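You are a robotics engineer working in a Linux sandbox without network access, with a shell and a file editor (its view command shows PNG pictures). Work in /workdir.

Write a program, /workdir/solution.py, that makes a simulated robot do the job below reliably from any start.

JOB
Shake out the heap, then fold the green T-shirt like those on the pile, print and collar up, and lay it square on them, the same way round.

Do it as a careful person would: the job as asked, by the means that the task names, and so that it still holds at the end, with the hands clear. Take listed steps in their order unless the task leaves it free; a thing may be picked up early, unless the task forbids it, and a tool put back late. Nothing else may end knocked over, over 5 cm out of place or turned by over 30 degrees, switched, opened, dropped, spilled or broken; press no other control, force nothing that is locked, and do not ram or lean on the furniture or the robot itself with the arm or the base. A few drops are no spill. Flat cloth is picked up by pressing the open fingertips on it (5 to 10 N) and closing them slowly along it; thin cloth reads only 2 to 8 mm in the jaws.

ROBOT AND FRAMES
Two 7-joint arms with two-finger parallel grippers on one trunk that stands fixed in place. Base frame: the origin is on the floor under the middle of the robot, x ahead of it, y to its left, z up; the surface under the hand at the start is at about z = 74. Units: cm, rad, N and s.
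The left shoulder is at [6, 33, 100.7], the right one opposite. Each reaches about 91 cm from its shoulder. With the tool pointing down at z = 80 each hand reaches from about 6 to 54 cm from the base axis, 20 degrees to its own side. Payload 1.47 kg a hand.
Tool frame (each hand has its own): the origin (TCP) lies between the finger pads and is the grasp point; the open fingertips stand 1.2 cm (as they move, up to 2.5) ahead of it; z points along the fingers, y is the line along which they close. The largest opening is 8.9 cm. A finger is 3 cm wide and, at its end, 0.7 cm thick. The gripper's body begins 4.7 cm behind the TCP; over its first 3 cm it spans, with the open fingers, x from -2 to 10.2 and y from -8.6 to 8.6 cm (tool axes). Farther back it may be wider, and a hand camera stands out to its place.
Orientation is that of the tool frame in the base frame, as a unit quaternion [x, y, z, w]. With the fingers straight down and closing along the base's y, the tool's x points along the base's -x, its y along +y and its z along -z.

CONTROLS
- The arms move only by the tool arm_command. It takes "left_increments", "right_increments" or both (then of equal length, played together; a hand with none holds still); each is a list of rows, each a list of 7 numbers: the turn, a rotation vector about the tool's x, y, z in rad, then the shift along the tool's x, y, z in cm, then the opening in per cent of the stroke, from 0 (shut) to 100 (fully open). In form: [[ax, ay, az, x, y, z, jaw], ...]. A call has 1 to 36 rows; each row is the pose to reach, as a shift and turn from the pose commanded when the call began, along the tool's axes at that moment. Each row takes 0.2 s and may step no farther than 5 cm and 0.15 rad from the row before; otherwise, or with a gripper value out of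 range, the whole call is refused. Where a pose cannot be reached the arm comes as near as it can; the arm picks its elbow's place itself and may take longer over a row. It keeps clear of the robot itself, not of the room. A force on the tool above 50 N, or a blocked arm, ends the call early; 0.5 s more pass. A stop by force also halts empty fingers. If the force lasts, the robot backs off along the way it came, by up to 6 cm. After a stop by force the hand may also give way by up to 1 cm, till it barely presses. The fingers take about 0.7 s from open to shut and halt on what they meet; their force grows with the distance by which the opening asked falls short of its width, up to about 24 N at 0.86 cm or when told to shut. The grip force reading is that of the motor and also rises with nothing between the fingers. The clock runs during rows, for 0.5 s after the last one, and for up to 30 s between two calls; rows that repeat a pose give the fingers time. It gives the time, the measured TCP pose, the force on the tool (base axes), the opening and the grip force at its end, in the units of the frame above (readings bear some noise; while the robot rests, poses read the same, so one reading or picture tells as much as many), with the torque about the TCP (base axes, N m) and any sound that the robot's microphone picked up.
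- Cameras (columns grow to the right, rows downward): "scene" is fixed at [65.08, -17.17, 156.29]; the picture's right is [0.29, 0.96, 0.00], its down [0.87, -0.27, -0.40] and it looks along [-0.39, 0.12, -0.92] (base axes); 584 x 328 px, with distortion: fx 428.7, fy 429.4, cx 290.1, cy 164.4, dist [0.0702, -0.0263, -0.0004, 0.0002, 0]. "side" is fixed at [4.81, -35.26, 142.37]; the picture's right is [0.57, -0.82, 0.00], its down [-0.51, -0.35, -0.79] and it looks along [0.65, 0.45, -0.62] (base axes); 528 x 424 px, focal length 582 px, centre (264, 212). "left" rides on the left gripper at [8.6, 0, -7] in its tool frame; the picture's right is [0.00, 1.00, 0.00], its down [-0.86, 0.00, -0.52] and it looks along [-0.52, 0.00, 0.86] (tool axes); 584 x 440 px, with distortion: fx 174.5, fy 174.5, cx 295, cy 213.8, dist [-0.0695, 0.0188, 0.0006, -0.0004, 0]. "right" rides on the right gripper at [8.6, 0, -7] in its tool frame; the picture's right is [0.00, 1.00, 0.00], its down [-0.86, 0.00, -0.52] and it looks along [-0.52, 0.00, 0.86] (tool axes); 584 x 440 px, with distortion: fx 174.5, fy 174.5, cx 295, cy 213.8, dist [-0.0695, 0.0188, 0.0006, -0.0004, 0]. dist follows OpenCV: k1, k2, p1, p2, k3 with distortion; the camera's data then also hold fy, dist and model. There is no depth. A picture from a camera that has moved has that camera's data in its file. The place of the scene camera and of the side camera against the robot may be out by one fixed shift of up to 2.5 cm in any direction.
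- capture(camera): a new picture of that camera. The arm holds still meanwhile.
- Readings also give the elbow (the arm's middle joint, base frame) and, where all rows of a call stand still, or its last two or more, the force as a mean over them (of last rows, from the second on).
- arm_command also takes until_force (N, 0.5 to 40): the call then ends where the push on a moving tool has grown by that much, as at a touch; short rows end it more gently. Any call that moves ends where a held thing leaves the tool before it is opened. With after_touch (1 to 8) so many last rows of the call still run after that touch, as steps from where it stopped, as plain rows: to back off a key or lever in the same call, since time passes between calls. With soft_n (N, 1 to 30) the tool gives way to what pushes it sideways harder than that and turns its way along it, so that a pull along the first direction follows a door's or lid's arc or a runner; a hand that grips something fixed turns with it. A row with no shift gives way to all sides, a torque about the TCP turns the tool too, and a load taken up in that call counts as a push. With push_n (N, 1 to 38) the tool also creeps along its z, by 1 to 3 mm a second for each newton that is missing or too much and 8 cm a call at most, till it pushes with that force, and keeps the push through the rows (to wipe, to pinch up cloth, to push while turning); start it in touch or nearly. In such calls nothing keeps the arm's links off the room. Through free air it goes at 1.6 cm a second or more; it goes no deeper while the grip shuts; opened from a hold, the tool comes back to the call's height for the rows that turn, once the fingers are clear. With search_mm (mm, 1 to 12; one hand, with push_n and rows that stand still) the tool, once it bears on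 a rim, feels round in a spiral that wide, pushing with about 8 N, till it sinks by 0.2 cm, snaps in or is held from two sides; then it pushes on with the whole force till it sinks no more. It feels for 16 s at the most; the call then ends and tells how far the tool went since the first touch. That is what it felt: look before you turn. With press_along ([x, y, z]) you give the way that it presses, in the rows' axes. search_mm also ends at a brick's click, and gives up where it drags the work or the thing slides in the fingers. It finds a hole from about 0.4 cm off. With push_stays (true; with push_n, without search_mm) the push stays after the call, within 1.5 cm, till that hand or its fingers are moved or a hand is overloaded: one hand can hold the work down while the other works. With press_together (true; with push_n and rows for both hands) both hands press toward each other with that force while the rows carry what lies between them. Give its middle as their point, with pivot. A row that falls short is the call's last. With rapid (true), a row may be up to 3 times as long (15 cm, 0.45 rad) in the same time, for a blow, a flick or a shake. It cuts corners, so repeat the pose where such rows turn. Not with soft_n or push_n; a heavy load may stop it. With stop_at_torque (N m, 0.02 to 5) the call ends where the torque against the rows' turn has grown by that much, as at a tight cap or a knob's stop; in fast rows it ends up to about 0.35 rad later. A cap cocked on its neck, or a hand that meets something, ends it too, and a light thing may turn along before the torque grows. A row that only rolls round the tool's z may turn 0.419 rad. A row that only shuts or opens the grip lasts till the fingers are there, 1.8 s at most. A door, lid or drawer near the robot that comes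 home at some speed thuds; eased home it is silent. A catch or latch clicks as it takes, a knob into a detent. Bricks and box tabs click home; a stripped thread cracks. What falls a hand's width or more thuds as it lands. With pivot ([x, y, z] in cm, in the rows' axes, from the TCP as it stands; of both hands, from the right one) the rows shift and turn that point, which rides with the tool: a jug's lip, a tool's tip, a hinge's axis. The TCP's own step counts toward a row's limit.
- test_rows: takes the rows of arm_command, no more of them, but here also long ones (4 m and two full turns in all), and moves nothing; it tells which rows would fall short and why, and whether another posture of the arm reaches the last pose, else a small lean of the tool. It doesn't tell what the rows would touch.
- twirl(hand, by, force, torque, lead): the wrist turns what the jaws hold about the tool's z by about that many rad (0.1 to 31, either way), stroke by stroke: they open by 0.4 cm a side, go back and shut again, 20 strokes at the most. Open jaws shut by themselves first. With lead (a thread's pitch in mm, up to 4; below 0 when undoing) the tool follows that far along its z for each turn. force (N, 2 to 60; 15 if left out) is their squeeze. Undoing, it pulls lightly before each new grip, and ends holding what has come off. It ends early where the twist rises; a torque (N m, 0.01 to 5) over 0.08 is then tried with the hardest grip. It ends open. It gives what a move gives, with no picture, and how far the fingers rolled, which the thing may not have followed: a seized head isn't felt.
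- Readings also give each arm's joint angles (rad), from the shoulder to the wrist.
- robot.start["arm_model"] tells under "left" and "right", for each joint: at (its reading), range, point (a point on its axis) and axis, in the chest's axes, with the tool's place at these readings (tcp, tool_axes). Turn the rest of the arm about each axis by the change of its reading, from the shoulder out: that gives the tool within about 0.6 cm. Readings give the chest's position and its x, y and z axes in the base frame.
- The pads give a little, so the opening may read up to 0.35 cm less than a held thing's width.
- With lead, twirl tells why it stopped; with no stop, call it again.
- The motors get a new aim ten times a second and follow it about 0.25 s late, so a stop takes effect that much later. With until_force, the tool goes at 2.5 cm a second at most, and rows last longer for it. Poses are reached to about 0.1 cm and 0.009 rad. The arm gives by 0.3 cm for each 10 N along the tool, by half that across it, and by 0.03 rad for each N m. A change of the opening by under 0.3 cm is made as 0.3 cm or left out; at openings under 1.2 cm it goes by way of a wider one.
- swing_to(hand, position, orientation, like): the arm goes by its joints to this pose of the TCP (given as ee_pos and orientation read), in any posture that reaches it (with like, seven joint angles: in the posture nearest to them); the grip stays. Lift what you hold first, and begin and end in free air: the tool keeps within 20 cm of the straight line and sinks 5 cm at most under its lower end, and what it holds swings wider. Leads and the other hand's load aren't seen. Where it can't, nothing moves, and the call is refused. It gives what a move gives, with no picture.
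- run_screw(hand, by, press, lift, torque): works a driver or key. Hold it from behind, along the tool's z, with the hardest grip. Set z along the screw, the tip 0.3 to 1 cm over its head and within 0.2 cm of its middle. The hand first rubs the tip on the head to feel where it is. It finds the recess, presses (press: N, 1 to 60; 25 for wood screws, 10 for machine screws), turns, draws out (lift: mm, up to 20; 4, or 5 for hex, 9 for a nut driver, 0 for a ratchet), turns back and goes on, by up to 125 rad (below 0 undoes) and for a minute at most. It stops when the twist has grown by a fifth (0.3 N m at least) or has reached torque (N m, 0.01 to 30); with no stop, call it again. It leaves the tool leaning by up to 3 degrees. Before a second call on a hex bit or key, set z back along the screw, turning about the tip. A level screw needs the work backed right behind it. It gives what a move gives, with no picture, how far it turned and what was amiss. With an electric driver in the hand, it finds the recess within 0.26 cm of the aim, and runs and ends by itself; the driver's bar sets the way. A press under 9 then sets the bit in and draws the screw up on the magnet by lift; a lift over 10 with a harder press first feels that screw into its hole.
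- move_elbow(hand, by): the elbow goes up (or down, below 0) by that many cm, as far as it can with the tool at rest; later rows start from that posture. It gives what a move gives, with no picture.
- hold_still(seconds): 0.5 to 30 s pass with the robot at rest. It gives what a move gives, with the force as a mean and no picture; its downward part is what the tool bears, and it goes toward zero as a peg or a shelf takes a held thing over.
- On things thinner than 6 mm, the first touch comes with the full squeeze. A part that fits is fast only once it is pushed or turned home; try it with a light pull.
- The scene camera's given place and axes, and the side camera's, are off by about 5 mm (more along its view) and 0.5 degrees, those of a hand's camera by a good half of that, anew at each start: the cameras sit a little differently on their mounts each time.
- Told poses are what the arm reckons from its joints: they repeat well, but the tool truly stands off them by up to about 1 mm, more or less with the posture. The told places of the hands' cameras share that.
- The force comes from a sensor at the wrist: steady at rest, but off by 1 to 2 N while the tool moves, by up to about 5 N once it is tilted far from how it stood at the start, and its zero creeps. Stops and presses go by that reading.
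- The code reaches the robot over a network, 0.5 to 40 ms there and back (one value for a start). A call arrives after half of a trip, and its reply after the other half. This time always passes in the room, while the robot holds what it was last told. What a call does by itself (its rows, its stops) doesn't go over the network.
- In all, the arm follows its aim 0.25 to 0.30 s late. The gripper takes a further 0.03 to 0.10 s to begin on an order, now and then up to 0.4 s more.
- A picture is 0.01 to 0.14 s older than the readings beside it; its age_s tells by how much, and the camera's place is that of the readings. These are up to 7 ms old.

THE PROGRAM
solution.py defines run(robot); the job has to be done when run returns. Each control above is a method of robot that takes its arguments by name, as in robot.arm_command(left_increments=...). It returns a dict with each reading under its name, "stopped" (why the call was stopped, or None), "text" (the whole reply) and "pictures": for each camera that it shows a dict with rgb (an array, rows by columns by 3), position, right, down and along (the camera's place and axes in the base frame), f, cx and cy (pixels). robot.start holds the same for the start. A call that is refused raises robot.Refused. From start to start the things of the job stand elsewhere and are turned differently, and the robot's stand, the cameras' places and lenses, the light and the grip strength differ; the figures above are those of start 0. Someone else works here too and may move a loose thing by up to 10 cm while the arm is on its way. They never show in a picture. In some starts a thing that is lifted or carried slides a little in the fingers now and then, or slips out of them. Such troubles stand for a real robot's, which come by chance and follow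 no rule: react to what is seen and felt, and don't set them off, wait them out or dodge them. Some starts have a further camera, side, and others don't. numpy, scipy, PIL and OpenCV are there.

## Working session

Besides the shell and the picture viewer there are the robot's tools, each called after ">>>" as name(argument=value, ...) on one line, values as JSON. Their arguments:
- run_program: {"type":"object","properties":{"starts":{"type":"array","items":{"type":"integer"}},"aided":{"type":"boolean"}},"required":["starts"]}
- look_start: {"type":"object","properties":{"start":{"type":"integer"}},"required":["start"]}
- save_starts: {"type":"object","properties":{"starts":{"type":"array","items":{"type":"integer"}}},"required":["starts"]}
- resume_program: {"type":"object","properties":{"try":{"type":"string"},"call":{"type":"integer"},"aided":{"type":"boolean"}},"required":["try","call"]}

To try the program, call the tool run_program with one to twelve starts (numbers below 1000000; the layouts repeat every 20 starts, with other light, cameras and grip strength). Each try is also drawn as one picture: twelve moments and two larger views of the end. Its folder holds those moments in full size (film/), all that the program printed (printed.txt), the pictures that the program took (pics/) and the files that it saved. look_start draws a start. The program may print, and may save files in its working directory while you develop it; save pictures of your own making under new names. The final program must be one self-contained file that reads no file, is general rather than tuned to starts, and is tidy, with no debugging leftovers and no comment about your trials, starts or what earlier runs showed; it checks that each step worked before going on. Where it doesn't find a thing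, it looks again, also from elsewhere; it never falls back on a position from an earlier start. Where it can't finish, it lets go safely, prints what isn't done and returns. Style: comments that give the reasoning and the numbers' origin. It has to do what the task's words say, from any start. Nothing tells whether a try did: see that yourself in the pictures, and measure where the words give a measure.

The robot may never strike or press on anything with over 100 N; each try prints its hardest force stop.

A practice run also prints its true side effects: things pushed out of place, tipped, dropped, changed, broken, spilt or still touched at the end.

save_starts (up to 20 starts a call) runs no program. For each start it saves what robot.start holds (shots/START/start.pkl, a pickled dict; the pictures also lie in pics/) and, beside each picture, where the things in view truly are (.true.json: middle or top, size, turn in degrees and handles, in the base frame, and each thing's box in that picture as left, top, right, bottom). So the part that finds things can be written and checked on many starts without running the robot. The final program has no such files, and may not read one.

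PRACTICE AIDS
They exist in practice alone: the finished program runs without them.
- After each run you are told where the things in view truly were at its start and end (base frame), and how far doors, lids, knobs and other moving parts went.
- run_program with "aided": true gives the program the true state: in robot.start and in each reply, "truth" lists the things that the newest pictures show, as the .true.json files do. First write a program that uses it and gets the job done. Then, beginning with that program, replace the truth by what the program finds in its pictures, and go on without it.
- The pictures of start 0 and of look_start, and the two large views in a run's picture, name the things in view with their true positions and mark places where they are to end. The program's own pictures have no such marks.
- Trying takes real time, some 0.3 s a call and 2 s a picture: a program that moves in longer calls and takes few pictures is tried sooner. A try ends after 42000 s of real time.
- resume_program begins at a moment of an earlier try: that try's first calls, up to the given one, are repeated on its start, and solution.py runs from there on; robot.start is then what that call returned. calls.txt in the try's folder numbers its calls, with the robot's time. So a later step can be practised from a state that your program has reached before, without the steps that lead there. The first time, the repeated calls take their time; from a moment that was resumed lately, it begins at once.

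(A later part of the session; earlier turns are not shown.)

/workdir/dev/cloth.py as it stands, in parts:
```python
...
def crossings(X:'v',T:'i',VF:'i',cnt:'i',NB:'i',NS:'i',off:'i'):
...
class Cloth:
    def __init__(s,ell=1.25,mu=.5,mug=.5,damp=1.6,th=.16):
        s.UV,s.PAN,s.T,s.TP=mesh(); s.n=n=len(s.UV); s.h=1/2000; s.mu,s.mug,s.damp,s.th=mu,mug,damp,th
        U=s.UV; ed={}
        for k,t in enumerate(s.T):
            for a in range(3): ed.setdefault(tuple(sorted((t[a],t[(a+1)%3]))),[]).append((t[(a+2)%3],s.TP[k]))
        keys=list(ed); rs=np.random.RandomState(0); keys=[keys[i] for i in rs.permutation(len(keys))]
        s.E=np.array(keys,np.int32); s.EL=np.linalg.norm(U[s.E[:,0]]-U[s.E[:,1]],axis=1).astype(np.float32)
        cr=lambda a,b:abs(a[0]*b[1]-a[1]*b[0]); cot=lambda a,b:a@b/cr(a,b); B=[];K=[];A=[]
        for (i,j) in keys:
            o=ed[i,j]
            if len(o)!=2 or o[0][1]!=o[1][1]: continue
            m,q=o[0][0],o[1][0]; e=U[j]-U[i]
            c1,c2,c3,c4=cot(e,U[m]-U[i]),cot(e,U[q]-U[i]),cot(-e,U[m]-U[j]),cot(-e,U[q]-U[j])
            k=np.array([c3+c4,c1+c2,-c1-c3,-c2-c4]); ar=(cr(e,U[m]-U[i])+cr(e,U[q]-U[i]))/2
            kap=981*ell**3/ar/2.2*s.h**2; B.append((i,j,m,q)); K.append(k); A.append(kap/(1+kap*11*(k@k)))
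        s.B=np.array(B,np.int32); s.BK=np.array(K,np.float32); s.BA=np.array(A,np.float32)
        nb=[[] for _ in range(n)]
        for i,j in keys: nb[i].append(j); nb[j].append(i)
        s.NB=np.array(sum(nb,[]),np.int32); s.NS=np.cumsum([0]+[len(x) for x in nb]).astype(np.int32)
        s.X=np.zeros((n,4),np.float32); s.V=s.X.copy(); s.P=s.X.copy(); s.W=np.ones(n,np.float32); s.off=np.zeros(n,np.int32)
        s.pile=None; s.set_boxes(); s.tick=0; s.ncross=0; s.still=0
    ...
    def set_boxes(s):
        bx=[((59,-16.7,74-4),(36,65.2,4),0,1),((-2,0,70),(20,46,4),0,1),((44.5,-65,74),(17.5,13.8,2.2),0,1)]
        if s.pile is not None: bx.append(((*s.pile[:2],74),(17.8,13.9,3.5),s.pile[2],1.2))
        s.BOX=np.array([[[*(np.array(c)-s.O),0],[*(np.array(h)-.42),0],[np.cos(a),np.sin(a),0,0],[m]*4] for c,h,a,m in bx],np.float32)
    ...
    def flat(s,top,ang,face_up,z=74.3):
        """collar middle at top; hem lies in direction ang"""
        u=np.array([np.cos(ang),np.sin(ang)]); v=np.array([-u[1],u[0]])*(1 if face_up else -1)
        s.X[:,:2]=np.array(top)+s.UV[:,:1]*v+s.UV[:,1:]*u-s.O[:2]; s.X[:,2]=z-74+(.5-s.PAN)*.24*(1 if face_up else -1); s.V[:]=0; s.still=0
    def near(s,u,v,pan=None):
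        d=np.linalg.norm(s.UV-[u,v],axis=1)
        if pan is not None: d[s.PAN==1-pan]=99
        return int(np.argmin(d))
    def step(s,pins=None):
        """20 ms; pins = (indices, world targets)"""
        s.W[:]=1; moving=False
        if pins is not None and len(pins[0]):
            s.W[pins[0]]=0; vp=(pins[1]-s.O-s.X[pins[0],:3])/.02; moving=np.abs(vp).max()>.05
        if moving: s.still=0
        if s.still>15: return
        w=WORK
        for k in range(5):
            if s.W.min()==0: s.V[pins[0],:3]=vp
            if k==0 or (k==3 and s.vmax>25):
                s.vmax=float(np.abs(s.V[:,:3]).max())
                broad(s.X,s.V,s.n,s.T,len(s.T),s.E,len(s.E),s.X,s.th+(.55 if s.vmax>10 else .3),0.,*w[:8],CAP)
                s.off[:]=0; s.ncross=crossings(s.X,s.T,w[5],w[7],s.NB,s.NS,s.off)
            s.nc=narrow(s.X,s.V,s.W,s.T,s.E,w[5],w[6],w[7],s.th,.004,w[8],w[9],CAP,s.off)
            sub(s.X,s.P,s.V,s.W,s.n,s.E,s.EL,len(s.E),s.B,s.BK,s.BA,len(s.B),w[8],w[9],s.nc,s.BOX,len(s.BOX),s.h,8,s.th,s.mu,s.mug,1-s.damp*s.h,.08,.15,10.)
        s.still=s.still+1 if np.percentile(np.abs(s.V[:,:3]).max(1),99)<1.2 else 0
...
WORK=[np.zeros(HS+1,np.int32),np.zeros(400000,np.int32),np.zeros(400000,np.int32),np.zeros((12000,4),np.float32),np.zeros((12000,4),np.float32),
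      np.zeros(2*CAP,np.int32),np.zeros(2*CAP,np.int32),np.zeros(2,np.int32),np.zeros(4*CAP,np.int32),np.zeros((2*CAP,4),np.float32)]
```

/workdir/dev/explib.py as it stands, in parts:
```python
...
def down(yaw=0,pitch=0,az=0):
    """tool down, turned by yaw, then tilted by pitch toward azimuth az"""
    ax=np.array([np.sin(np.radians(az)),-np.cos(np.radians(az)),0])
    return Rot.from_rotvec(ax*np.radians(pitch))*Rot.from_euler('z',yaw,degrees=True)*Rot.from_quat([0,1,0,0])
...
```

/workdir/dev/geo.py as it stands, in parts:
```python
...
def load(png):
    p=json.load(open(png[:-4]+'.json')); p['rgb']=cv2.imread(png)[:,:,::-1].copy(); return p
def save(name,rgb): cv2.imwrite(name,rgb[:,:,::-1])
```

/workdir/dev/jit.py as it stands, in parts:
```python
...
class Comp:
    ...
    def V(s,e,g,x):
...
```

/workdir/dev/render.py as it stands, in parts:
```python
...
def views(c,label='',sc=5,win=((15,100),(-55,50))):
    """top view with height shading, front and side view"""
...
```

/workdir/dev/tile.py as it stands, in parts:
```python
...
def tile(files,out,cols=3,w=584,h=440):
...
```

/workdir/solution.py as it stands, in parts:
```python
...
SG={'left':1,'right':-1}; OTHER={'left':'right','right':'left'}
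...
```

```bash
cd /workdir/dev; python3 - <<'EOF'
s=open('cloth.py').read()
s=s.replace("s.off[:]=0; s.ncross=crossings(s.X,s.T,w[5],w[7],s.NB,s.NS,s.off)","pass")
s=s.replace("damp=1.6,th=.16","damp=1.6,th=.26")
s=s.replace("(.5-s.PAN)*.24*","(.5-s.PAN)*.3*").replace("z=74.3","z=74.35")
s=s.replace("    def step(s,pins=None):","    def crossed(s): return crossings(s.X,s.T,WORK[5],WORK[7],s.NB,s.NS,np.zeros(s.n,np.int32))\n    def step(s,pins=None):")
open('cloth.py','w').write(s)
EOF
cat > arm.py <<'EOF'
import numpy as np, pickle
from scipy.spatial.transform import Rotation as Rot
AM=pickle.load(open('/workdir/shots/0/start.pkl','rb'))['arm_model']; CH=np.array([0,0,100.69])
def rod(a,t):
    K=np.array([[0,-a[2],a[1]],[a[2],0,-a[0]],[-a[1],a[0],0]]); return np.eye(3)+np.sin(t)*K+(1-np.cos(t))*K@K
class Arm:
    def __init__(s,h):
        m=AM[h]; s.h=h; s.q0=np.array(m['at']); s.q=s.q0.copy(); s.lim=np.array(m['range']); s.P=np.array(m['point'])+CH; s.A=np.array(m['axis']); s.A/=np.linalg.norm(s.A,axis=1,keepdims=True)
        s.tcp=np.array(m['tcp'])+CH; s.R0=Rot.from_matrix(np.array(m['tool_axes']).T).as_matrix()
    def fk(s,q):
        R=np.eye(3); t=np.zeros(3); P=[];A=[]
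        for i in range(7):
            p=R@s.P[i]+t; a=R@s.A[i]; P.append(p); A.append(a); D=rod(a,q[i]-s.q0[i]); R=D@R; t=D@(t-p)+p
        return R@s.tcp+t,R@s.R0,np.array(P),np.array(A)
    def ik(s,p,R,q=None,n=25):
        q=(s.q if q is None else q).copy(); mid=s.lim.mean(1); half=np.ptp(s.lim,axis=1)/2
        for it in range(n):
            x,Rx,P,A=s.fk(q); e=np.r_[(p-x)/30,Rot.from_matrix(R@Rx.T).as_rotvec()]
            J=np.vstack([np.cross(A,x-P).T/30,A.T]); u=(q-mid)/half; w=1/(1+30*np.maximum(np.abs(u)-.8,0)*10*(it>0)*(np.sign(u)==np.sign(d if it else 0)))
            Jw=J*w; Ji=w[:,None]*Jw.T@np.linalg.inv(Jw@Jw.T+1e-4*np.eye(6)); d=Ji@e
            if it<3: g=-.25*np.sign(u)*np.maximum(np.abs(u)-.6,0)-.03*(q-s.q0)*[1,1,1,0,1,0,0]; d+=g-Ji@(J@g)
            elif np.abs(e).max()<3e-4: break
            d*=min(1,.3/np.abs(d).max()); q=np.clip(q+d,s.lim[:,0],s.lim[:,1])
        x,Rx,P,A=s.fk(q); return q,np.linalg.norm(p-x),Rot.from_matrix(R@Rx.T).magnitude(),P
def spheres(p,R,P,w=6):
    """rough hull: fingers, body, camera, wrist, forearm, upper arm"""
    T=[([0,w/2+.4,1],1.2),([0,-w/2-.4,1],1.2),([0,w/2+1.5,-4.5],2.2),([0,-w/2-1.5,-4.5],2.2),([8,0,-8],3.2),([0,0,-10],4.5),([0,0,-15],4.5),([0,0,-20],4.5),([0,0,-25],5)]
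    S=[(*(p+R@c),r) for c,r in T]
    S+=[(*(P[3]+(P[4]-P[3])*t),5.2) for t in np.linspace(0,1,7)]+[(*(P[0]+(P[2]-P[0])*t),5.5) for t in (0,.33,.66,1)]
    return np.array(S)
EOF
cat > mock.py <<'EOF'
"""Rehearsal robot around cloth.py"""
import numpy as np, cv2, pickle, json, os, time
from scipy.spatial.transform import Rotation as Rot, Slerp
from cloth import Cloth
import render, geo
from arm import Arm, spheres
HANDS=('left','right'); LAY=json.load(open('/workdir/dev/layouts.json'))
tipd=lambda w:float(np.interp(w,[0,2,3,4,5,6,7,8.9],[2.47,2.56,2.54,2.47,2.35,2.15,1.9,1.24]))
class Hand: pass
class Mock:
    class Refused(Exception): pass
    def __init__(s,n,out,aided=True,init=None,pics=True,**kw):
        s.st=st=pickle.load(open('/workdir/shots/%d/start.pkl'%(n%20),'rb')); s.rs=np.random.RandomState(n); s.aided=aided; s.out=out; s.pics=pics; os.makedirs(out,exist_ok=True)
        s.c=c=Cloth(**kw); x,y,yaw=LAY[str(n%20)]; c.pile=(x,y,np.radians(yaw+90)); c.set_boxes(); s.t=0.; s.H={}; s.film=[]; s.warn=[]; s.calls=0; s.kine=False; s.slip=0.
        for h in HANDS:
            a=s.H[h]=Hand(); a.p=np.array(st[h+'_ee_pos'],float); a.R=Rot.from_quat(st[h+'_orientation']); a.aim=(a.p.copy(),a.R); a.f=(a.p.copy(),a.R); a.w=a.wa=8.88
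            a.arm=Arm(h); a.arm.q=np.array(st[h+'_joint angles']); a.ids=None; a.pinch=None; a.layers=0; a.P=a.arm.fk(a.arm.q)[2]
        s.cast=s.rs.uniform(.85,1.15,3)*s.rs.uniform(.8,1.2); s.rays={}
        (init or (lambda m:m.heap(n)))(s)
        s.start=dict(s.reading(),arm_model=st['arm_model'],pictures={k:s.picture(k) for k in st['pictures']})
    def heap(s,n):
        f='/workdir/dev/heaps/%d.npy'%(n%12); c=s.c
        if not os.path.exists(f):
            rs=np.random.RandomState(n%12); pile=c.pile; c.pile=None; c.set_boxes(); c.flat((85,-15),np.pi,rs.rand()<.5); i=rs.randint(c.n); ids=np.where(np.linalg.norm(c.UV-c.UV[i],axis=1)<1.7)[0]; p0=c.x[ids]; m=p0.mean(0)
            for k in range(400):
                t=k*.02; g=np.array([54,-10,150.]); u=min(t/2,1); p=m+(g-m)*u*u*(3-2*u)
                if t>3.5: p=g+[5*np.sin(3*(t-3.5)+n)*min(t-3.5,1),5*np.sin(4.1*(t-3.5)),-min((t-3.5)*22,68)]
                c.step((ids,p0-m+p) if t<7 else None)
            os.makedirs(os.path.dirname(f),exist_ok=True); np.save(f,c.X); c.pile=pile; c.set_boxes()
        X=np.load(f); a=s.rs.uniform(0,7); X[:,:2]=(X[:,:2]-X[:,:2].mean(0))@np.array([[np.cos(a),np.sin(a)],[-np.sin(a),np.cos(a)]])+[4,-10]; c.X[:]=X; c.V[:]=0
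        c.X[:,1]-=max(0,c.x[:,1].max()-(c.pile[1]-18))
    def note(s,*a):
        m=' '.join(map(str,a)); s.warn.append('t%.1f '%s.t+m); print('   !! t%.1f'%s.t,m,flush=True)
    def floor(s,p):
        x,y,a=s.c.pile; d=p[:2]-[x,y]; u=d@[np.cos(a),np.sin(a)]; v=d@[-np.sin(a),np.cos(a)]
        return 77.5 if abs(u)<17.8 and abs(v)<13.9 else 74.
    def contact(s,a):
        M=a.R.as_matrix(); T=[a.p+M@[x,y*(a.w/2+.3),tipd(a.w)] for x in(-1.5,1.5) for y in(-1,1)]
        return min(t[2]-s.floor(t) for t in T)
    def tick(s):
        ids=[];tg=[]; c=s.c
        for h,a in s.H.items():
            k=.155; lerp=lambda A,B:(A[0]+(B[0]-A[0])*k,A[1]*Rot.from_rotvec((A[1].inv()*B[1]).as_rotvec()*k))
            a.f=lerp(a.f,a.aim); a.p,a.R=lerp((a.p,a.R),a.f); w0=a.w; a.w=max(a.w+np.clip(a.wa-a.w,-.25,.25),a.layers*.12 if a.wa<.3 else 0)
            if getattr(a,'push',False):
                dz=-np.clip(s.contact(a)-.15,-.1,.06); a.p=a.p+[0,0,dz]; a.f=(a.f[0]+[0,0,dz],a.f[1]); a.off+=dz; a.aim=(a.aim[0]+[0,0,dz],a.aim[1])
            if s.kine: a.layers=4*(a.wa<.3); continue
            if a.ids is not None and a.w>w0+1e-6 and a.w>a.layers*.12+.6: a.ids=a.pinch=None; a.layers=0; c.still=0
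            if a.ids is None and a.w<w0-1e-6 and a.wa<w0:
                L=a.R.inv().apply(c.x-a.p); T=tipd(w0); low=s.contact(a)<.6
                if low:
                    z=a.R.as_matrix()[:,2]; e=np.cross(a.R.as_matrix()[:,1],[0,0,1.]); e/=np.linalg.norm(e); tip=a.p+z*T; g=np.cross([0,0,1.],e); g*=np.sign(g@a.R.as_matrix()[:,1])
                    d=c.x-tip; u,v=d@e,d@g; m=(np.abs(u)<1.6)&(np.abs(v)<w0/2+.5)&(d[:,2]<4)
                    if (m&(np.abs(v)>w0/2-2.2)).sum()>=2: a.ids=np.where(m)[0]; a.pinch=(u[m],v[m],d[m,2],w0/2+.5,e,g,c.x[m,2]-np.array([s.floor(p) for p in c.x[m]])); a.mode='table'
                elif a.w<3.5 or ((np.abs(L[:,0])<1.6)&(np.abs(np.abs(L[:,1])-w0/2)<.4)&(L[:,2]<T)&(L[:,2]>-2)).any() or a.w<1:
                    m=(np.abs(L[:,0])<1.7)&(np.abs(L[:,1])<w0/2+.3)&(L[:,2]<T+.3)&(L[:,2]>-3)
                    if m.sum()>=1 and a.wa<w0: a.ids=np.where(m)[0]; a.pinch=(L[m],w0/2+.3); a.mode='air'
                if a.ids is not None:
                    a.layers=max(1,len(a.ids)/(3.2 if a.mode=='air' else 5)); a.loc=None
                    U=c.UV[a.ids]; s.grips=getattr(s,'grips',[])+[(round(s.t,1),h,a.mode,len(U),U.mean(0).round(1).tolist(),float(np.ptp(U,axis=0).max().round(1)))]; print('   grip',s.grips[-1],flush=True)
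            if a.ids is not None:
                if a.loc is None or a.w<w0-1e-6:
                    if a.mode=='table':
                        u,v,dz,W,e,g,hz=a.pinch; k=min(1,max(a.w,.9)/2/(W-.5)); tip=a.p+a.R.as_matrix()[:,2]*tipd(a.w); r=np.sqrt(1-k*k); hz=np.minimum(hz,1.5)
                        top=v[np.argmin(np.abs(v))]; one=(v.min()>-W+2.2)|(v.max()<W-2.2)
                        rise=(W-np.abs(v))*r*.9
                        P=tip+u[:,None]*e+(v*k+np.sign(v)*np.minimum(np.abs(v),1)*hz*r*.6)[:,None]*g; P[:,2]+=dz+rise
                        a.loc=a.R.inv().apply(P-a.p)
                    else:
                        L,W=a.pinch; a.loc=L.copy(); k=max(a.w/2,.5); a.loc[:,1]=np.clip(L[:,1],-k,k) if np.ptp(L[:,1])>2*k+9 else (L[:,1]-L[:,1].mean())*min(1,2*k/(np.ptp(L[:,1])+1e-6))+np.clip(L[:,1].mean(),-k+.5,k-.5)
                ids.append(a.ids); tg.append(a.p+a.R.apply(a.loc))
        if not s.kine: c.step((np.concatenate(ids),np.vstack(tg)) if ids else None)
        s.t+=.02
    def check(s,poses):
        S={}; short=None
        for h,a in s.H.items():
            p,R=poses.get(h,a.aim)
            if h in poses:
                q,ep,er,P=a.arm.ik(p,R.as_matrix())
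                if ep>.3 or er>.03: short='%s out of reach by %.1f cm %.2f rad at %s q %s'%(h,ep,er,p.round(0),q.round(1))
                a.arm.q=q; a.P=P
            X=S[h]=spheres(p,R.as_matrix(),a.P,a.w); B=X[2:]
            for name,gap in (('table',np.where(B[:,0]>19,B[:,2]-B[:,3]-74,9).min()),('wall',min((95.5-B[:,0]-B[:,3]).min(),(56-B[:,1]-B[:,3]).min())),
                ('bottles',(np.linalg.norm(X[:,:3]-np.clip(X[:,:3],[29.5,-79,74],[34.5,-54,91]),axis=1)-X[:,3]).min()),('glasses',(np.linalg.norm(X[:,:3]-np.clip(X[:,:3],[27,-79,74],[45,-54,82]),axis=1)-X[:,3]).min()),
                ('trunk',(np.linalg.norm(X[:12,:3]-np.clip(X[:12,:3],[-8,-8,60],[8,8,150]),axis=1)-X[:12,3]).min())):
                if gap<.5: s.near[h+' '+name]=min(gap,s.near.get(h+' '+name,9))
        D=np.linalg.norm(S['left'][:,None,:3]-S['right'][None,:,:3],axis=2)-S['left'][:,None,3]-S['right'][None,:,3]
        if D.min()<1.5: s.near['arms']=min(D.min(),s.near.get('arms',9))
        return short
    def arm_command(s,left_increments=None,right_increments=None,rapid=False,push_n=None,until_force=None,**kw):
        rows={h:np.array(r,float) for h,r in (('left',left_increments),('right',right_increments)) if r is not None}; n=len(next(iter(rows.values()))); s.calls+=1; s.near={}; text=''
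        if not 1<=n<=36 or any(len(r)!=n for r in rows.values()) or (rapid and push_n): raise s.Refused('rows')
        T={}
        for h,r in rows.items():
            a=s.H[h]; p,R=a.aim; T[h]=[(p,R,a.wa)]+[(p+R.apply(x[3:6]),R*Rot.from_rotvec(x[:3]),x[6]*.0888) for x in r]; k=3 if rapid else 1; a.push=bool(push_n); a.off=0.
            for A,B in zip(T[h],T[h][1:]):
                rv=(A[1].inv()*B[1]).as_rotvec()
                if np.linalg.norm(A[0]-B[0])>5*k+1e-6 or np.linalg.norm(rv)>(.15*k if np.abs(rv[:2]).max()>1e-3 else max(.419,.15*k))+1e-6 or not 0<=B[2]<=8.8801: raise s.Refused('step')
        for i in range(n):
            short=s.check({h:t[i+1][:2] for h,t in T.items()})
            if short: s.note(short); text='out of reach'
            for k in range(1,11):
                for h,t in T.items():
                    a=s.H[h]; A,B=t[i],t[i+1]; a.aim=(A[0]+(B[0]-A[0])*k/10+[0,0,a.off],A[1]*Rot.from_rotvec((A[1].inv()*B[1]).as_rotvec()*k/10)); a.wa=B[2]
                s.tick()
        for k in range(25): s.tick()
        for h in rows:
            a=s.H[h]; a.push=False
            if s.contact(a)<-.6: s.note(h,'digs in by %.1f'%-s.contact(a))
        for k in range(6): s.tick()
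        for k,g in s.near.items(): s.note('near',k,'%.1f'%g)
        s.snap(); return dict(s.reading(),text=text)
    def snap(s,label=''):
        if s.kine: return
        im=render.views(s.c,'%d t%.1f %s'%(s.calls,s.t,label))
        for a,col in zip(s.H.values(),((255,0,0),(0,0,255))): cv2.circle(im,(int((50-a.p[1])*5),int((100-a.p[0])*5)),4,col,1)
        cv2.imwrite('%s/f%03d.jpg'%(s.out,s.calls),im)
    def hold_still(s,seconds):
        for k in range(int(seconds/.02)): s.tick()
        return s.reading()
    def truth(s):
        c=s.c; x=c.x; px,py,a=c.pile
        return [dict(name='green t-shirt',centre=x.mean(0).round(1).tolist(),own_corners=[x[c.near(*u)].round(1).tolist() for u in((-23.6,64),(23.6,64),(35.6,20.3),(-35.6,20.3))],neck=x[c.near(0,1.8,1)].round(1).tolist(),lies_open=0,top_z=float(x[:,2].max())),
                dict(name='folded green t-shirt',centre=[px,py,76.9],size=[28.6,37.2,2],yaw=np.degrees(a)-90)]
    def reading(s):
        r=dict(t=round(s.t,2),stopped=None,text='',pictures={})
        for h,a in s.H.items():
            r.update({h+'_ee_pos':a.aim[0].round(2).tolist(),h+'_orientation':a.aim[1].as_quat().round(4).tolist(),h+'_ft_force':[0,0,0],h+'_grip_width':round(a.w,2),h+'_grip_force':24. if a.wa<.3 else 0.,h+'_joint angles':a.arm.q.round(2).tolist(),h+'_elbow':a.P[3].tolist()})
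        if s.aided: r['truth']=s.truth()
        return r
    def picture(s,cam):
        p={k:v for k,v in s.st['pictures'][cam].items() if k!='rgb'}; h,w=s.st['pictures'][cam]['rgb'].shape[:2]
        if cam in HANDS:
            a=s.H[cam]; p.update(position=a.p+a.R.apply([8.6,0,-7]),right=a.R.apply([0,1,0]),down=a.R.apply([-.857,0,-.515]),along=a.R.apply([-.515,0,.857]))
        if not s.pics: p['rgb']=np.zeros((h,w,3),np.uint8); return p
        import scenery; p['rgb']=scenery.shoot(s,cam,p,w,h); return p
    def capture(s,camera):
        if camera not in s.st['pictures']: raise s.Refused('camera')
        s.calls+=1; r=dict(stopped=None,text='',pictures={camera:s.picture(camera)}); p=r['pictures'][camera]
        if s.pics:
            f='%s/%03d_%s'%(s.out,s.calls,camera); geo.save(f+'.png',p['rgb']); json.dump({k:np.asarray(v).tolist() for k,v in p.items() if k!='rgb'},open(f+'.json','w'))
        if s.aided: r['truth']=s.truth()
        return r
    def score(s):
        """extent of the shirt in the pile's frame"""
        c=s.c; x,y,a=c.pile; d=c.x[:,:2]-[x,y]; u=d@[np.cos(a),np.sin(a)]; v=d@[-np.sin(a),np.cos(a)]; k=c.near(0,1.8,1)
        return 'u %.1f..%.1f v %.1f..%.1f neck (%.1f %.1f) z %.1f..%.1f cross %d'%(u.min(),u.max(),v.min(),v.max(),u[k],v[k],c.x[:,2].min(),c.x[:,2].max(),c.crossed())
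EOF
python3 - <<'EOF'
import re,numpy as np,sys
sys.path.insert(0,'/workdir/dev')
from arm import *
from explib import down
for h in('left','right'):
    a=Arm(h); print(h)
    for y in (0,33):
      for pitch in (0,20,30,40,50,60):
        sg=1 if h=='left' else -1; a.q=a.q0.copy(); best=None
        for x in range(45,100):
            az=np.degrees(np.arctan2(sg*y-sg*33,x-6)); q,ep,er,P=a.ik(np.array([x,sg*y,76.]),down(az,pitch,az).as_matrix()); a.q=q
            if ep<.1: best=x
        print(y,pitch,best,end=' | ')
    print()
EOF
```

```text
left
0 0 70 | 0 20 75 | 0 30 79 | 0 40 84 | 0 50 86 | 0 60 85 | 33 0 78 | 33 20 86 | 33 30 77 | 33 40 81 | 33 50 92 | 33 60 92 | 
right
0 0 65 | 0 20 75 | 0 30 79 | 0 40 82 | 0 50 84 | 0 60 84 | 33 0 78 | 33 20 86 | 33 30 89 | 33 40 91 | 33 50 92 | 33 60 92 | 
```

```bash
mkdir -p /workdir/dev/exp; cd /workdir/dev; cat > exp/lib.py <<'EOF'
import time, numpy as np
from scipy.spatial.transform import Rotation as Rot
HANDS=('left','right'); SG={'left':1,'right':-1}; OTHER={'left':'right','right':'left'}; TABLE=74.
def unit(v): v=np.array(v,float); return v/np.linalg.norm(v)
def way(a): return np.array([np.cos(np.radians(a)),np.sin(np.radians(a))])
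def heading(v): return float(np.degrees(np.arctan2(v[1],v[0])))
def tipd(w): return float(np.interp(w,[0,2,3,4,5,6,7,8.9],[2.47,2.56,2.54,2.47,2.35,2.15,1.9,1.24]))
def shoulder(h): return np.array([6,33*SG[h],100.7])
def orient(h,s):
    """s: x,y,z,yaw,lean x,lean y,jaw; more lean away from the shoulder is added where the reach needs it"""
    a=s[:3]-shoulder(h); out=unit(a[:2]); ex=np.arange(0,125,.5); L=np.radians(s[4:6]+ex[:,None]*out)
    R=Rot.from_rotvec(np.c_[L[:,1],-L[:,0],0*ex]); z=R.apply([0,0,-1]); w=a-24.7*z; al=(w*z).sum(1)
    d=np.hypot(al,np.linalg.norm(w-al[:,None]*z,axis=1)-7.6); ok=np.where(d<=max(62.5,d.min()+.7))[0]
    return R[int(ok[0])]*Rot.from_euler('z',s[3],degrees=True)*Rot.from_quat([0,1,0,0])
def at(p=None,z=None,yaw=None,lean=None,jaw=None):
    s=np.full(7,np.nan)
    if p is not None: s[:len(p)]=p
    if z is not None: s[2]=z
    if yaw is not None: s[3]=yaw
    if lean is not None: s[4:6]=lean
    if jaw is not None: s[6]=jaw
    return s
class Bot:
    def __init__(s,robot):
        s.r=robot; s.last=robot.start; s.f=open('log.txt','w'); s.truth=None; s.pile=None; s.note(s.last); s.s={}
        for h in HANDS:
            p,R=s.pose(h); z=R.apply([0,0,1]); t=np.degrees(np.arccos(min(1,-z[2]))); L=z[:2]/(np.linalg.norm(z[:2])+1e-9)*t
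            y=(Rot.from_rotvec(np.radians([L[1],-L[0],0])).inv()*R*Rot.from_quat([0,1,0,0]).inv()).as_rotvec()[2]
            s.s[h]=np.array([*p,np.degrees(y),*L,s.last[h+'_grip_width'] if s.last[h+'_grip_force']<8 else 0.])
    def log(s,*a): print(*a,file=s.f,flush=True)
    def note(s,r):
        for t in r.get('truth') or []:
            if t['name']=='green t-shirt': s.truth=t
            if t['name'].startswith('folded') and t['centre'][2]>76: s.pile=t
    def pose(s,h): return np.array(s.last[h+'_ee_pos'],float), Rot.from_quat(s.last[h+'_orientation'])
    def p(s,h): return s.s[h][:3].copy()
    def go(s,*legs,step=10,**kw):
        hs=[h for h in HANDS if any(h in l for l in legs)]; cur={h:s.s[h] for h in hs}; track={h:[] for h in hs}
        if 'push_n' not in kw and 'until_force' not in kw: kw['rapid']=True
        turn=.36 if 'rapid' in kw else .14
        for l in legs:
            nx={h:np.where(np.isnan(l.get(h,at())),cur[h],l.get(h,at())) for h in hs}; st=l.get('step',step); n=l.get('n',1)
            while True:
                t=np.arange(n+1)/n
                if l.get('ease'): t=.3*t+.7*t*t*(3-2*t)
                S={h:cur[h]+t[:,None]*(nx[h]-cur[h]) for h in hs}; R={h:[orient(h,x) for x in S[h]] for h in hs}
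                k=max(max(np.linalg.norm(np.diff(S[h][:,:3],axis=0),axis=1).max()/st,np.abs(np.diff(S[h][:,3])).max()/22,max((a.inv()*b).magnitude() for a,b in zip(R[h],R[h][1:]))/turn) for h in hs)
                if k<=1.0001: break
                n=max(n+1,int(n*min(k,3)*.9))
            for h in hs: track[h]+=list(zip(S[h][1:],R[h][1:]))
            cur=nx
        N=len(track[hs[0]])
        for a in range(0,N,36):
            rows={}
            for h in hs:
                p0,R0=s.pose(h); T=track[h][a:a+36]; s.s[h]=T[-1][0].copy()
                rows[h+'_increments']=[[*map(float,(R0.inv()*R).as_rotvec()),*map(float,R0.inv().apply(x[:3]-p0)),float(np.clip(x[6]/8.9*100,0,100))] for x,R in T]
            t0=time.time(); tb=s.last['t']; L=s.last=s.r.arm_command(**rows,**kw); off={h:np.linalg.norm(s.pose(h)[0]-s.s[h][:3]) for h in hs}
            s.log('go',min(36,N-a),[k for k in kw if k!='rapid'] or '','real %.0f'%(time.time()-t0),'t %.1f'%L['t'],'dt %.1f'%(L['t']-tb),'STOP '+str(L['stopped']) if L['stopped'] else '',
                  *['\n     %s %s%s F%s w%s q%s'%(h[0],np.round(L[h+'_ee_pos'],1).tolist(),' OFF %.1f'%off[h] if off[h]>.7 else '',np.round(L[h+'_ft_force'],1).tolist(),L[h+'_grip_width'],np.round(L[h+'_joint angles'],1).tolist()) for h in hs],
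                  *['\n     !! '+x for x in L['text'].split('\n') if x and ': [' not in x and not x.startswith(('t:','left_','right_','stopped'))])
            for h in hs:
                if off[h]>.7 or 'push_n' in kw: s.s[h][:3]=s.pose(h)[0]
            if L['stopped']: break
        return s.last
    def cap(s,*cs):
        P={}
        for c in cs:
            if c not in s.r.start['pictures'] and c=='side': continue
            r=s.r.capture(camera=c); s.note(r); P[c]=r['pictures'][c]
        t=s.truth; s.log('cap',*cs,t and [t[k] for k in ('own_corners','neck','lies_open','top_z')]); return P
def pinch(b,T,w=5,z=TABLE,f=7,n=4,hop=9):
    """T: hand -> (xy, yaw[, lean])"""
    def tcp(h,t,up):
        s=np.array([*t[0][:2],z+2.5,t[1],*(t[2] if len(t)>2 else (0,0)),w]); R=orient(h,s); zt=R.apply([0,0,1]); xt=R.apply([1,0,0])
        corner=zt*tipd(w)-xt*np.sign(xt[2])*1.5*min(1,abs(xt[2])*6); s[:2]-=(zt*tipd(w)+(corner-zt*tipd(w))*.5)[:2]; s[2]=z-zt[2]*tipd(w)+1.5*abs(xt[2])+up; return s
    b.go({h:tcp(h,t,hop) for h,t in T.items()},dict({h:tcp(h,t,2) for h,t in T.items()},n=2),{h:tcp(h,t,.9) for h,t in T.items()})
    b.cap(*T)
    b.go(dict({h:at() for h in T},n=3),*[{h:at(b.p(h)+[.03*(k%2),0,0],jaw=w*(1-k/n)) for h in T} for k in range(1,n+1)],push_n=f)
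    for h in T:
        if b.last[h+'_grip_width']>1.8: b.go({h:at(jaw=0)})
    b.cap(*T)
def pair(c,ang,D,z,yaws=(None,None),lean=(None,None),**kw):
    """the right hand lies in direction ang from the left"""
    c=np.array(c,float); return dict(left=at(c-way(ang)*D/2,z,yaws[0],lean[0]),right=at(c+way(ang)*D/2,z,yaws[1],lean[1]),**kw)
def look(b,x=44):
    b.go(dict(left=at([x,8,120],yaw=0,lean=(8,0),jaw=8.9),right=at([x,-32,120],yaw=0,lean=(8,0),jaw=8.9)),step=13); b.cap('left','right','scene','side')
def release(b,back=(0,0),w=3.5):
    b.go(dict({h:at(b.p(h)+[0,0,.1],jaw=w) for h in HANDS},n=2),dict({h:at(b.p(h)+[*back,3]) for h in HANDS},n=2),{h:at(b.p(h)+[*back,12]) for h in HANDS})
EOF
cat > exp/k1.py <<'EOF'
def C(b): return np.array(b.truth['own_corners'])
def near(y,ref): return (y-ref+90)%180-90+ref
def unfold(b,V):
    c=C(b); d=unit(np.array(b.truth['centre'][:2])-c[2,:2])
    b.go(dict(left=at([32,30,112])))
    pinch(b,{'right':(c[2,:2]+1.5*d,near(heading(d)-90,-55))},w=5,z=TABLE+.5,hop=14)
    p=b.p('right'); az=-48; top=np.array([52,-18,163.])
    b.go(dict(right=at(z=100)),dict(right=at(top,yaw=0),left=at([*(top[:2]-way(az)*24),99],yaw=az,lean=way(az)*V['pitch'],jaw=8.9),ease=True),dict(right=at(),n=3),step=13)
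    b.cap('left','scene','side')
    c=C(b); t=c[np.argmin(c[:,2])]; b.log('hang',np.linalg.norm(t-top)); zt=orient('left',b.s['left']).apply([0,0,1])
    b.go(dict(left=at(t+[0,0,1.2]-zt*11))); b.cap('left')
    c=C(b); t=c[np.argmin(c[:,2])]; L=np.linalg.norm(t-top)
    b.go(dict(left=at(t+[0,0,1.2]+zt*.3),n=3)); b.cap('left','side'); b.go(dict(left=at(b.p('left')+[0,0,.1],jaw=0),n=4)); b.cap('left')
    D=L-V['slack']; y0=-44+D/2
    b.go(dict(left=at([44,5,104],lean=way(az)*55),right=at([46,-32,146])),pair((38,y0),-90,D,120,(0,0),((0,0),(0,0))),dict(left=at(),n=2)); b.cap('left','right','scene','side')
    b.go(pair((48,y0),-90,D,112),pair((78,y0),-90,D,79),step=7); release(b); look(b)
def shoulders(b,V):
    c=C(b)[:,:2]; n=np.array(b.truth['neck'][:2]); e=c[3]-n; sg=np.sign(np.cross([*e,0],[*(c[2]-n),0])[2])
    a=heading(e)-sg*27.5; v=way(a); u=way(a+90*sg); lat=V['lat']; dep=(lat-7.3)*.576-1.8+V['inside']
    P=sorted([(n+k*lat*v+dep*u,a+k*sg*30*V.get('sq',1),k) for k in (1,-1)],key=lambda t:-t[0][1]); b.log('shoulders',P)
    pinch(b,dict(left=(P[0][0],near(P[0][1],0)),right=(P[1][0],near(P[1][1],-45)))  if V.get('along') is None else {},w=5)
    good=P[0][2]==1; return good
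EOF
echo
```

```text
(no output)
```

```bash
cd /workdir/dev; python3 - <<'EOF'
s=open('mock.py').read()
s=s.replace("neck=x[c.near(0,1.8,1)].round(1).tolist()","neck=((x[c.near(0,1.8,1)]+x[c.near(0,7.5,0)]+x[c.near(7.3,0)]*.5+x[c.near(-7.3,0)]*.5)/3).round(1).tolist()")
open('mock.py','w').write(s)
s=open('exp/k1.py').read()
s=s[:s.index('def shoulders')]
s+='''def shoulders(b,V):
    c=C(b)[:,:2]; n=np.array(b.truth['neck'][:2]); e=c[3]-n; f=c[2]-n; sg=np.sign(e[0]*f[1]-e[1]*f[0])
    a=heading(e)-sg*25; v=way(a); u=way(a+90*sg); lat=V['lat']; dep=(lat-7.3)*.576-3.5+V['inside']
    P=sorted([(n+k*lat*v+dep*u,k) for k in (1,-1)],key=lambda t:-t[0][1]); ang=heading(P[1][0]-P[0][0]); good=P[0][1]==1; b.log('shoulders',P,good)
    pinch(b,dict(left=(P[0][0],ang+180-15),right=(P[1][0],ang+15)),w=5)
    D=2*lat-.5; hold=lambda c,z,a=-90,**k:pair(c,a,D,z,(a+180,a),**k)
    b.go({h:at(z=92) for h in HANDS},hold((48,-16),140,ease=True),step=12)
    b.go(*[hold((48+x,-16),z,step=15) for x,z in ((0,150),(0,150),(0,137),(0,137),(0,150),(0,150),(0,137),(0,137))],hold((48,-16),138,n=2)); b.cap('scene','side','left')
    if good: b.go(hold((26,-4),137,-100,ease=True),hold((26,-4),137,-100),hold((34,-5.5),127,-100),hold((83,-14),78,-100),step=8)
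    else: b.go(hold((78,-3),136,-82,ease=True),hold((78,-3),136,-82),hold((71,-4),127,-82),hold((27,-12),78,-82),step=8)
    b.cap('left','right'); release(b); look(b)
def sides(b,V):
    c=C(b)[:,:2]; n=np.array(b.truth['neck'][:2]); u=unit((c[0]+c[1])/2-n); v=np.array([-u[1],u[0]]); W=27.6; ins=V['ins2']
    if v@(c[1]-c[0])<0: b.log('face down'); return
    top=n+v*W/2+u*(.2+ins); hem=c[1]-v*(23.6-W/2)-u*ins; a=heading(top-hem); a=a if a<90 else a-360; D=np.linalg.norm(top-hem); F=a>-90; b.log('line',top,hem,a,D)
    pinch(b,dict(left=(hem,a+(0 if F else 180)),right=(top,a)),w=V['w2'])
    D=max(D,60.3-2*ins)+V['taut']; yl=0 if F else 180; A=-30; nrm=way(A+90); ctr=np.array([56.,-19.]); edge=ctr-nrm*W/2; mid=(top+hem)/2
    hold=lambda s,z,ln=0,**k:pair(edge+nrm*s,A,D,TABLE+z,(A+yl,A),(nrm*ln,nrm*ln),**k)
    b.go(dict({h:at(z=84) for h in HANDS}),*[pair(mid+(edge+nrm*5-mid)*t,a+(A-a)*t,D,128,(a+(A-a)*t+yl,a+(A-a)*t)) for t in (np.linspace(0,1,2) if F else np.linspace(0,1,7))],hold(-2,54,n=2),hold(-2,54,n=3),step=11); b.cap('scene','side','left','right')
    b.go(hold(4,49),hold(W,V['h1']),step=6); b.cap('left','right','scene','side')
    b.go(hold(W-2,20),hold(3,5,V['roll']*.7),hold(1.5*V['roll']/45,2.5,V['roll']),step=5); b.cap('left','right','scene','side')
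    release(b,-nrm*2.5*V['roll']/45,2.5); look(b)
    return ctr+way(A)*(D/2+ins+3.7),A
def finish(b,V,top,A):
    u=way(A); nrm=way(A+90); P=b.pile; pc=np.array(P['centre'][:2]); B=P['yaw']+90; e=way(B); Lt=36.; m=top-u*(Lt+.5); D=27.6-2*V['ins3']; k=V['across']
    yaws=lambda a:(a,a) if k else (a+90,a-90); lean=lambda a:((0,0),(0,0)) if k else (way(a-90)*8,way(a+90)*18)
    pinch(b,{h:(m+SG[h]*nrm*D/2,yaws(A)[i],lean(A)[i]) for i,h in enumerate(HANDS)},w=V['w3'])
    hold=lambda c,a,z,**kw:pair(c,a-90,D,z,yaws(a),lean(a),**kw); end=pc-e*(Lt/2-.5)
    b.go(hold(m,A,118,ease=True),hold(end+e*(Lt+2),B,118,ease=True),hold(end+e*(Lt+2),B,117,n=2),step=8); b.cap('scene','side','left','right')
    b.go(hold(end+e*(Lt-3),B,112),hold(end+e*5,B,83),hold(end,B,81),step=5); b.cap('scene','side')
    release(b,-e*1,3); look(b); b.go(dict(left=at([*(pc-[8,0]),108]))); b.cap('left')
BASE=dict(pitch=75,slack=3,lat=16,inside=2,ins2=2,w2=5,taut=0,h1=27,roll=0,ins3=2,across=0,w3=5)
'''
open('exp/k1.py','w').write(s)
EOF
cat > m1.py <<'EOF'
import sys,os,glob,numpy as np,pickle,time
sys.path.insert(0,'/workdir/dev')
from mock import *; from tile import tile
exec(open('/workdir/dev/exp/lib.py').read()); exec(open('/workdir/dev/exp/k1.py').read())
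name=sys.argv[1]; n=int(sys.argv[2]); stages=sys.argv[3]; V=dict(BASE,**eval('dict(%s)'%(sys.argv[4] if len(sys.argv)>4 else ''))); out='/tmp/m/'+name
os.system('rm -rf '+out); os.makedirs(out); os.chdir(out)
def init(m):
    c=m.c
    if stages[0]=='u':
        c.flat((72,-20),np.pi,V.get('up',1)); c.pile_=c.pile
        if V.get('up',1)==0: c.flat((72,-8),np.pi,0)
    elif stages[0]=='f': c.flat((87,-14),np.radians(170),1) if V.get('F',1) else c.flat((22,-14),np.radians(8),1); c.X[:,2]+=4
    else: c.X[:]=np.load('/tmp/m/%s.npy'%V['src'])
    for k in range(60): c.step()
m=Mock(n,out,init=init,pics=False,**V.get('kw',{})); b=Bot(m); t0=time.time()
for s in stages:
    if s=='u': unfold(b,V)
    if s=='s': shoulders(b,V)
    if s=='f': r=sides(b,V)
    if s=='p': finish(b,V,*r); print(m.score())
    np.save('/tmp/m/%s_%s.npy'%(name,s),m.c.X)
print('sim %.0f real %.0f'%(m.t,time.time()-t0),'cross',m.c.crossed())
F=sorted(glob.glob('f*.jpg')); tile([cv2.imread(f) for f in F],'/workdir/view/%s.jpg'%name,5,400,324)
EOF
(python3 m1.py a 0 us > /tmp/a 2>&1 &  python3 m1.py b 0 fp > /tmp/b 2>&1; wait); cat /tmp/a /tmp/b
```

```text
   !! t1.2 near left wall -3.2
   !! t2.8 near left wall -3.2
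   grip (3.4, 'right', 'table', 21, [20.1, 23.1], 22.8)
   !! t4.9 near left wall -3.2
   !! t8.5 near left wall -9.9
   !! t9.5 near left wall -6.0
   grip (10.8, 'left', 'air', 12, [-21.7, 63.1], 4.7)
   !! t14.6 near left wall -5.6
   grip (23.4, 'left', 'table', 22, [-18.7, 11.0], 7.5)
   grip (23.4, 'right', 'table', 50, [23.1, 15.6], 14.4)
sim 39 real 107 cross 522
   grip (2.8, 'left', 'table', 18, [13.7, 60.9], 4.8)
   grip (2.8, 'right', 'table', 13, [13.3, 5.0], 5.3)
   !! t10.9 left out of reach by 5.7 cm 0.19 rad at [ 26. -14.  79.] q [ 3.1 -1.5 -1.5  1.9 -1.6  1.6 -1.6]
   !! t11.1 left out of reach by 8.9 cm 0.24 rad at [ 25. -17.  76.] q [ 3.1 -1.3 -1.7  1.9 -1.4  1.3 -1.6]
   !! t11.9 left out of reach by 10.3 cm 0.32 rad at [ 25. -17.  77.] q [ 3.1 -1.6 -1.5  1.9 -1.6  1.6 -1.5]
   !! t12.1 left out of reach by 10.9 cm 0.34 rad at [ 25. -17.  77.] q [ 3.1 -1.3 -1.7  1.9 -1.4  1.3 -1.5]
   !! t12.3 left out of reach by 10.4 cm 0.33 rad at [ 25. -17.  78.] q [ 3.1 -1.5 -1.5  1.9 -1.6  1.6 -1.5]
   !! t12.5 left out of reach by 10.6 cm 0.34 rad at [ 25. -17.  79.] q [ 3.1 -1.2 -1.7  1.9 -1.3  1.3 -1.6]
   !! t12.7 left out of reach by 9.4 cm 0.30 rad at [ 25. -17.  88.] q [ 3.1 -0.9 -1.7  1.9 -1.   1.2 -1.7]
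   !! t15.9 left out of reach by 4.1 cm 0.11 rad at [59. -8. 86.] q [ 3.1 -1.3 -1.8  1.1 -1.1  1.4 -1. ]
   !! t16.1 left out of reach by 2.9 cm 0.07 rad at [59. -8. 82.] q [ 3.1 -1.5 -1.5  1.1 -1.4  1.6 -1. ]
   !! t16.3 left out of reach by 2.8 cm 0.07 rad at [59. -8. 79.] q [ 3.1 -1.6 -1.5  1.2 -1.5  1.6 -1. ]
   !! t16.5 left out of reach by 3.4 cm 0.08 rad at [59. -8. 77.] q [ 3.1 -1.4 -1.8  1.2 -1.2  1.3 -1. ]
   !! t17.4 left out of reach by 2.5 cm 0.06 rad at [59. -8. 77.] q [ 3.1 -1.6 -1.5  1.2 -1.5  1.5 -1. ]
   !! t17.6 left out of reach by 2.6 cm 0.07 rad at [59. -8. 77.] q [ 3.1 -1.6 -1.5  1.2 -1.5  1.5 -1. ]
   !! t17.8 left out of reach by 3.4 cm 0.08 rad at [59. -8. 77.] q [ 3.1 -1.4 -1.8  1.2 -1.2  1.3 -1. ]
   !! t18.0 left out of reach by 2.7 cm 0.07 rad at [59. -8. 77.] q [ 3.1 -1.6 -1.5  1.2 -1.5  1.5 -1. ]
   grip (18.0, 'left', 'table', 24, [-14.4, 35.8], 6.5)
   grip (18.0, 'right', 'table', 38, [14.1, 35.8], 12.8)
   !! t18.2 left out of reach by 3.5 cm 0.08 rad at [59. -8. 77.] q [ 3.1 -1.4 -1.8  1.2 -1.2  1.3 -1. ]
   !! t18.4 left out of reach by 2.6 cm 0.06 rad at [59. -8. 77.] q [ 3.1 -1.6 -1.6  1.2 -1.5  1.5 -1. ]
   !! t18.6 left out of reach by 3.4 cm 0.08 rad at [59. -8. 77.] q [ 3.1 -1.4 -1.8  1.2 -1.2  1.3 -1. ]
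   !! t19.4 left out of reach by 2.6 cm 0.07 rad at [59. -8. 80.] q [ 3.1 -1.5 -1.5  1.2 -1.4  1.5 -1. ]
   !! t19.6 left out of reach by 4.4 cm 0.11 rad at [59. -8. 86.] q [ 3.1 -1.2 -1.8  1.1 -1.1  1.4 -1. ]
   !! t19.8 left out of reach by 6.6 cm 0.18 rad at [60. -8. 93.] q [ 3.1 -1.3 -1.5  1.  -1.3  1.7 -1. ]
   !! t20.0 left out of reach by 6.4 cm 0.17 rad at [ 60.  -8. 101.] q [ 3.1 -1.  -1.7  1.  -0.9  1.6 -1. ]
   !! t20.2 left out of reach by 5.1 cm 0.13 rad at [ 60.  -8. 109.] q [ 3.1 -1.1 -1.4  0.9 -1.2  1.7 -1. ]
   !! t20.4 left out of reach by 2.8 cm 0.07 rad at [ 60.  -7. 115.] q [ 3.1 -0.9 -1.6  0.9 -0.9  1.5 -1.1]
   !! t20.6 left out of reach by 2.8 cm 0.07 rad at [ 60.  -7. 118.] q [ 3.1 -1.  -1.4  0.9 -1.2  1.6 -1. ]
   !! t20.8 left out of reach by 0.5 cm 0.01 rad at [ 60.  -5. 118.] q [ 3.1 -0.8 -1.7  0.9 -0.9  1.5 -1.1]
   !! t22.0 right out of reach by 2.9 cm 0.06 rad at [ 70.  10. 118.] q [ 3.1 -0.9 -1.8  0.9 -0.8  1.  -0.7]
   !! t22.2 right out of reach by 7.4 cm 0.14 rad at [ 72.  15. 118.] q [ 3.1 -1.2 -1.5  0.9 -1.4  0.9 -0.6]
   !! t22.4 right out of reach by 10.7 cm 0.19 rad at [ 74.  17. 118.] q [ 3.1 -1.1 -1.8  0.9 -1.2  0.5 -0.6]
   !! t22.6 right out of reach by 8.5 cm 0.14 rad at [ 74.  17. 117.] q [ 3.1 -1.2 -1.6  0.9 -1.5  0.6 -0.6]
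   !! t22.8 right out of reach by 8.8 cm 0.14 rad at [ 74.  17. 117.] q [ 3.1 -1.3 -1.3  1.  -1.7  0.8 -0.6]
   !! t23.6 right out of reach by 9.4 cm 0.18 rad at [ 71.  17. 114.] q [ 3.1 -1.1 -1.7  0.9 -1.2  0.8 -0.6]
   !! t23.8 right out of reach by 9.3 cm 0.19 rad at [ 69.  17. 112.] q [ 3.1 -1.2 -1.4  0.9 -1.4  1.  -0.6]
   !! t24.0 right out of reach by 9.0 cm 0.19 rad at [ 66.  16. 109.] q [ 3.1 -1.  -1.7  1.  -1.   1.  -0.6]
   !! t24.2 right out of reach by 9.6 cm 0.22 rad at [ 62.  16. 106.] q [ 3.1 -1.2 -1.5  1.  -1.2  1.3 -0.6]
   !! t24.4 right out of reach by 10.1 cm 0.24 rad at [ 59.  15. 102.] q [ 3.1 -1.  -1.8  1.  -0.9  1.3 -0.6]
   !! t24.6 right out of reach by 8.6 cm 0.21 rad at [56. 15. 99.] q [ 3.1 -1.2 -1.5  1.1 -1.1  1.5 -0.5]
   !! t24.8 right out of reach by 1.4 cm 0.04 rad at [53. 14. 96.] q [ 3.1 -1.2 -1.6  1.3 -1.1  1.4 -0.5]
   !! t26.8 near left wall -6.2
   !! t28.4 near left wall -5.0
   !! t30.1 near left wall -4.9
   !! t31.3 near left wall -2.8
u -20.7..15.2 v -17.2..19.8 neck (13.6 -0.7) z 74.1..82.9 cross 148
sim 31 real 70 cross 148
```

```bash
cd /workdir/dev; python3 - <<'EOF'
s=open('arm.py').read()
s=s.replace("if it<3: g=-.25*np.sign(u)*np.maximum(np.abs(u)-.6,0)-.03*(q-s.q0)*[1,1,1,0,1,0,0]; d+=g-Ji@(J@g)","if it<5: g=-1.5*np.sign(u)*np.maximum(np.abs(u)-.8,0)-.4*q*[0,0,1,0,.1,0,0]; d+=g-Ji@(J@g)")
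open('arm.py','w').write(s)
s=open('mock.py').read()
s=s.replace("if short: s.note(short); text='out of reach'","if short and not text: s.note(short); text='out of reach'")
open('mock.py','w').write(s)
EOF
```

```text
(no output)
```

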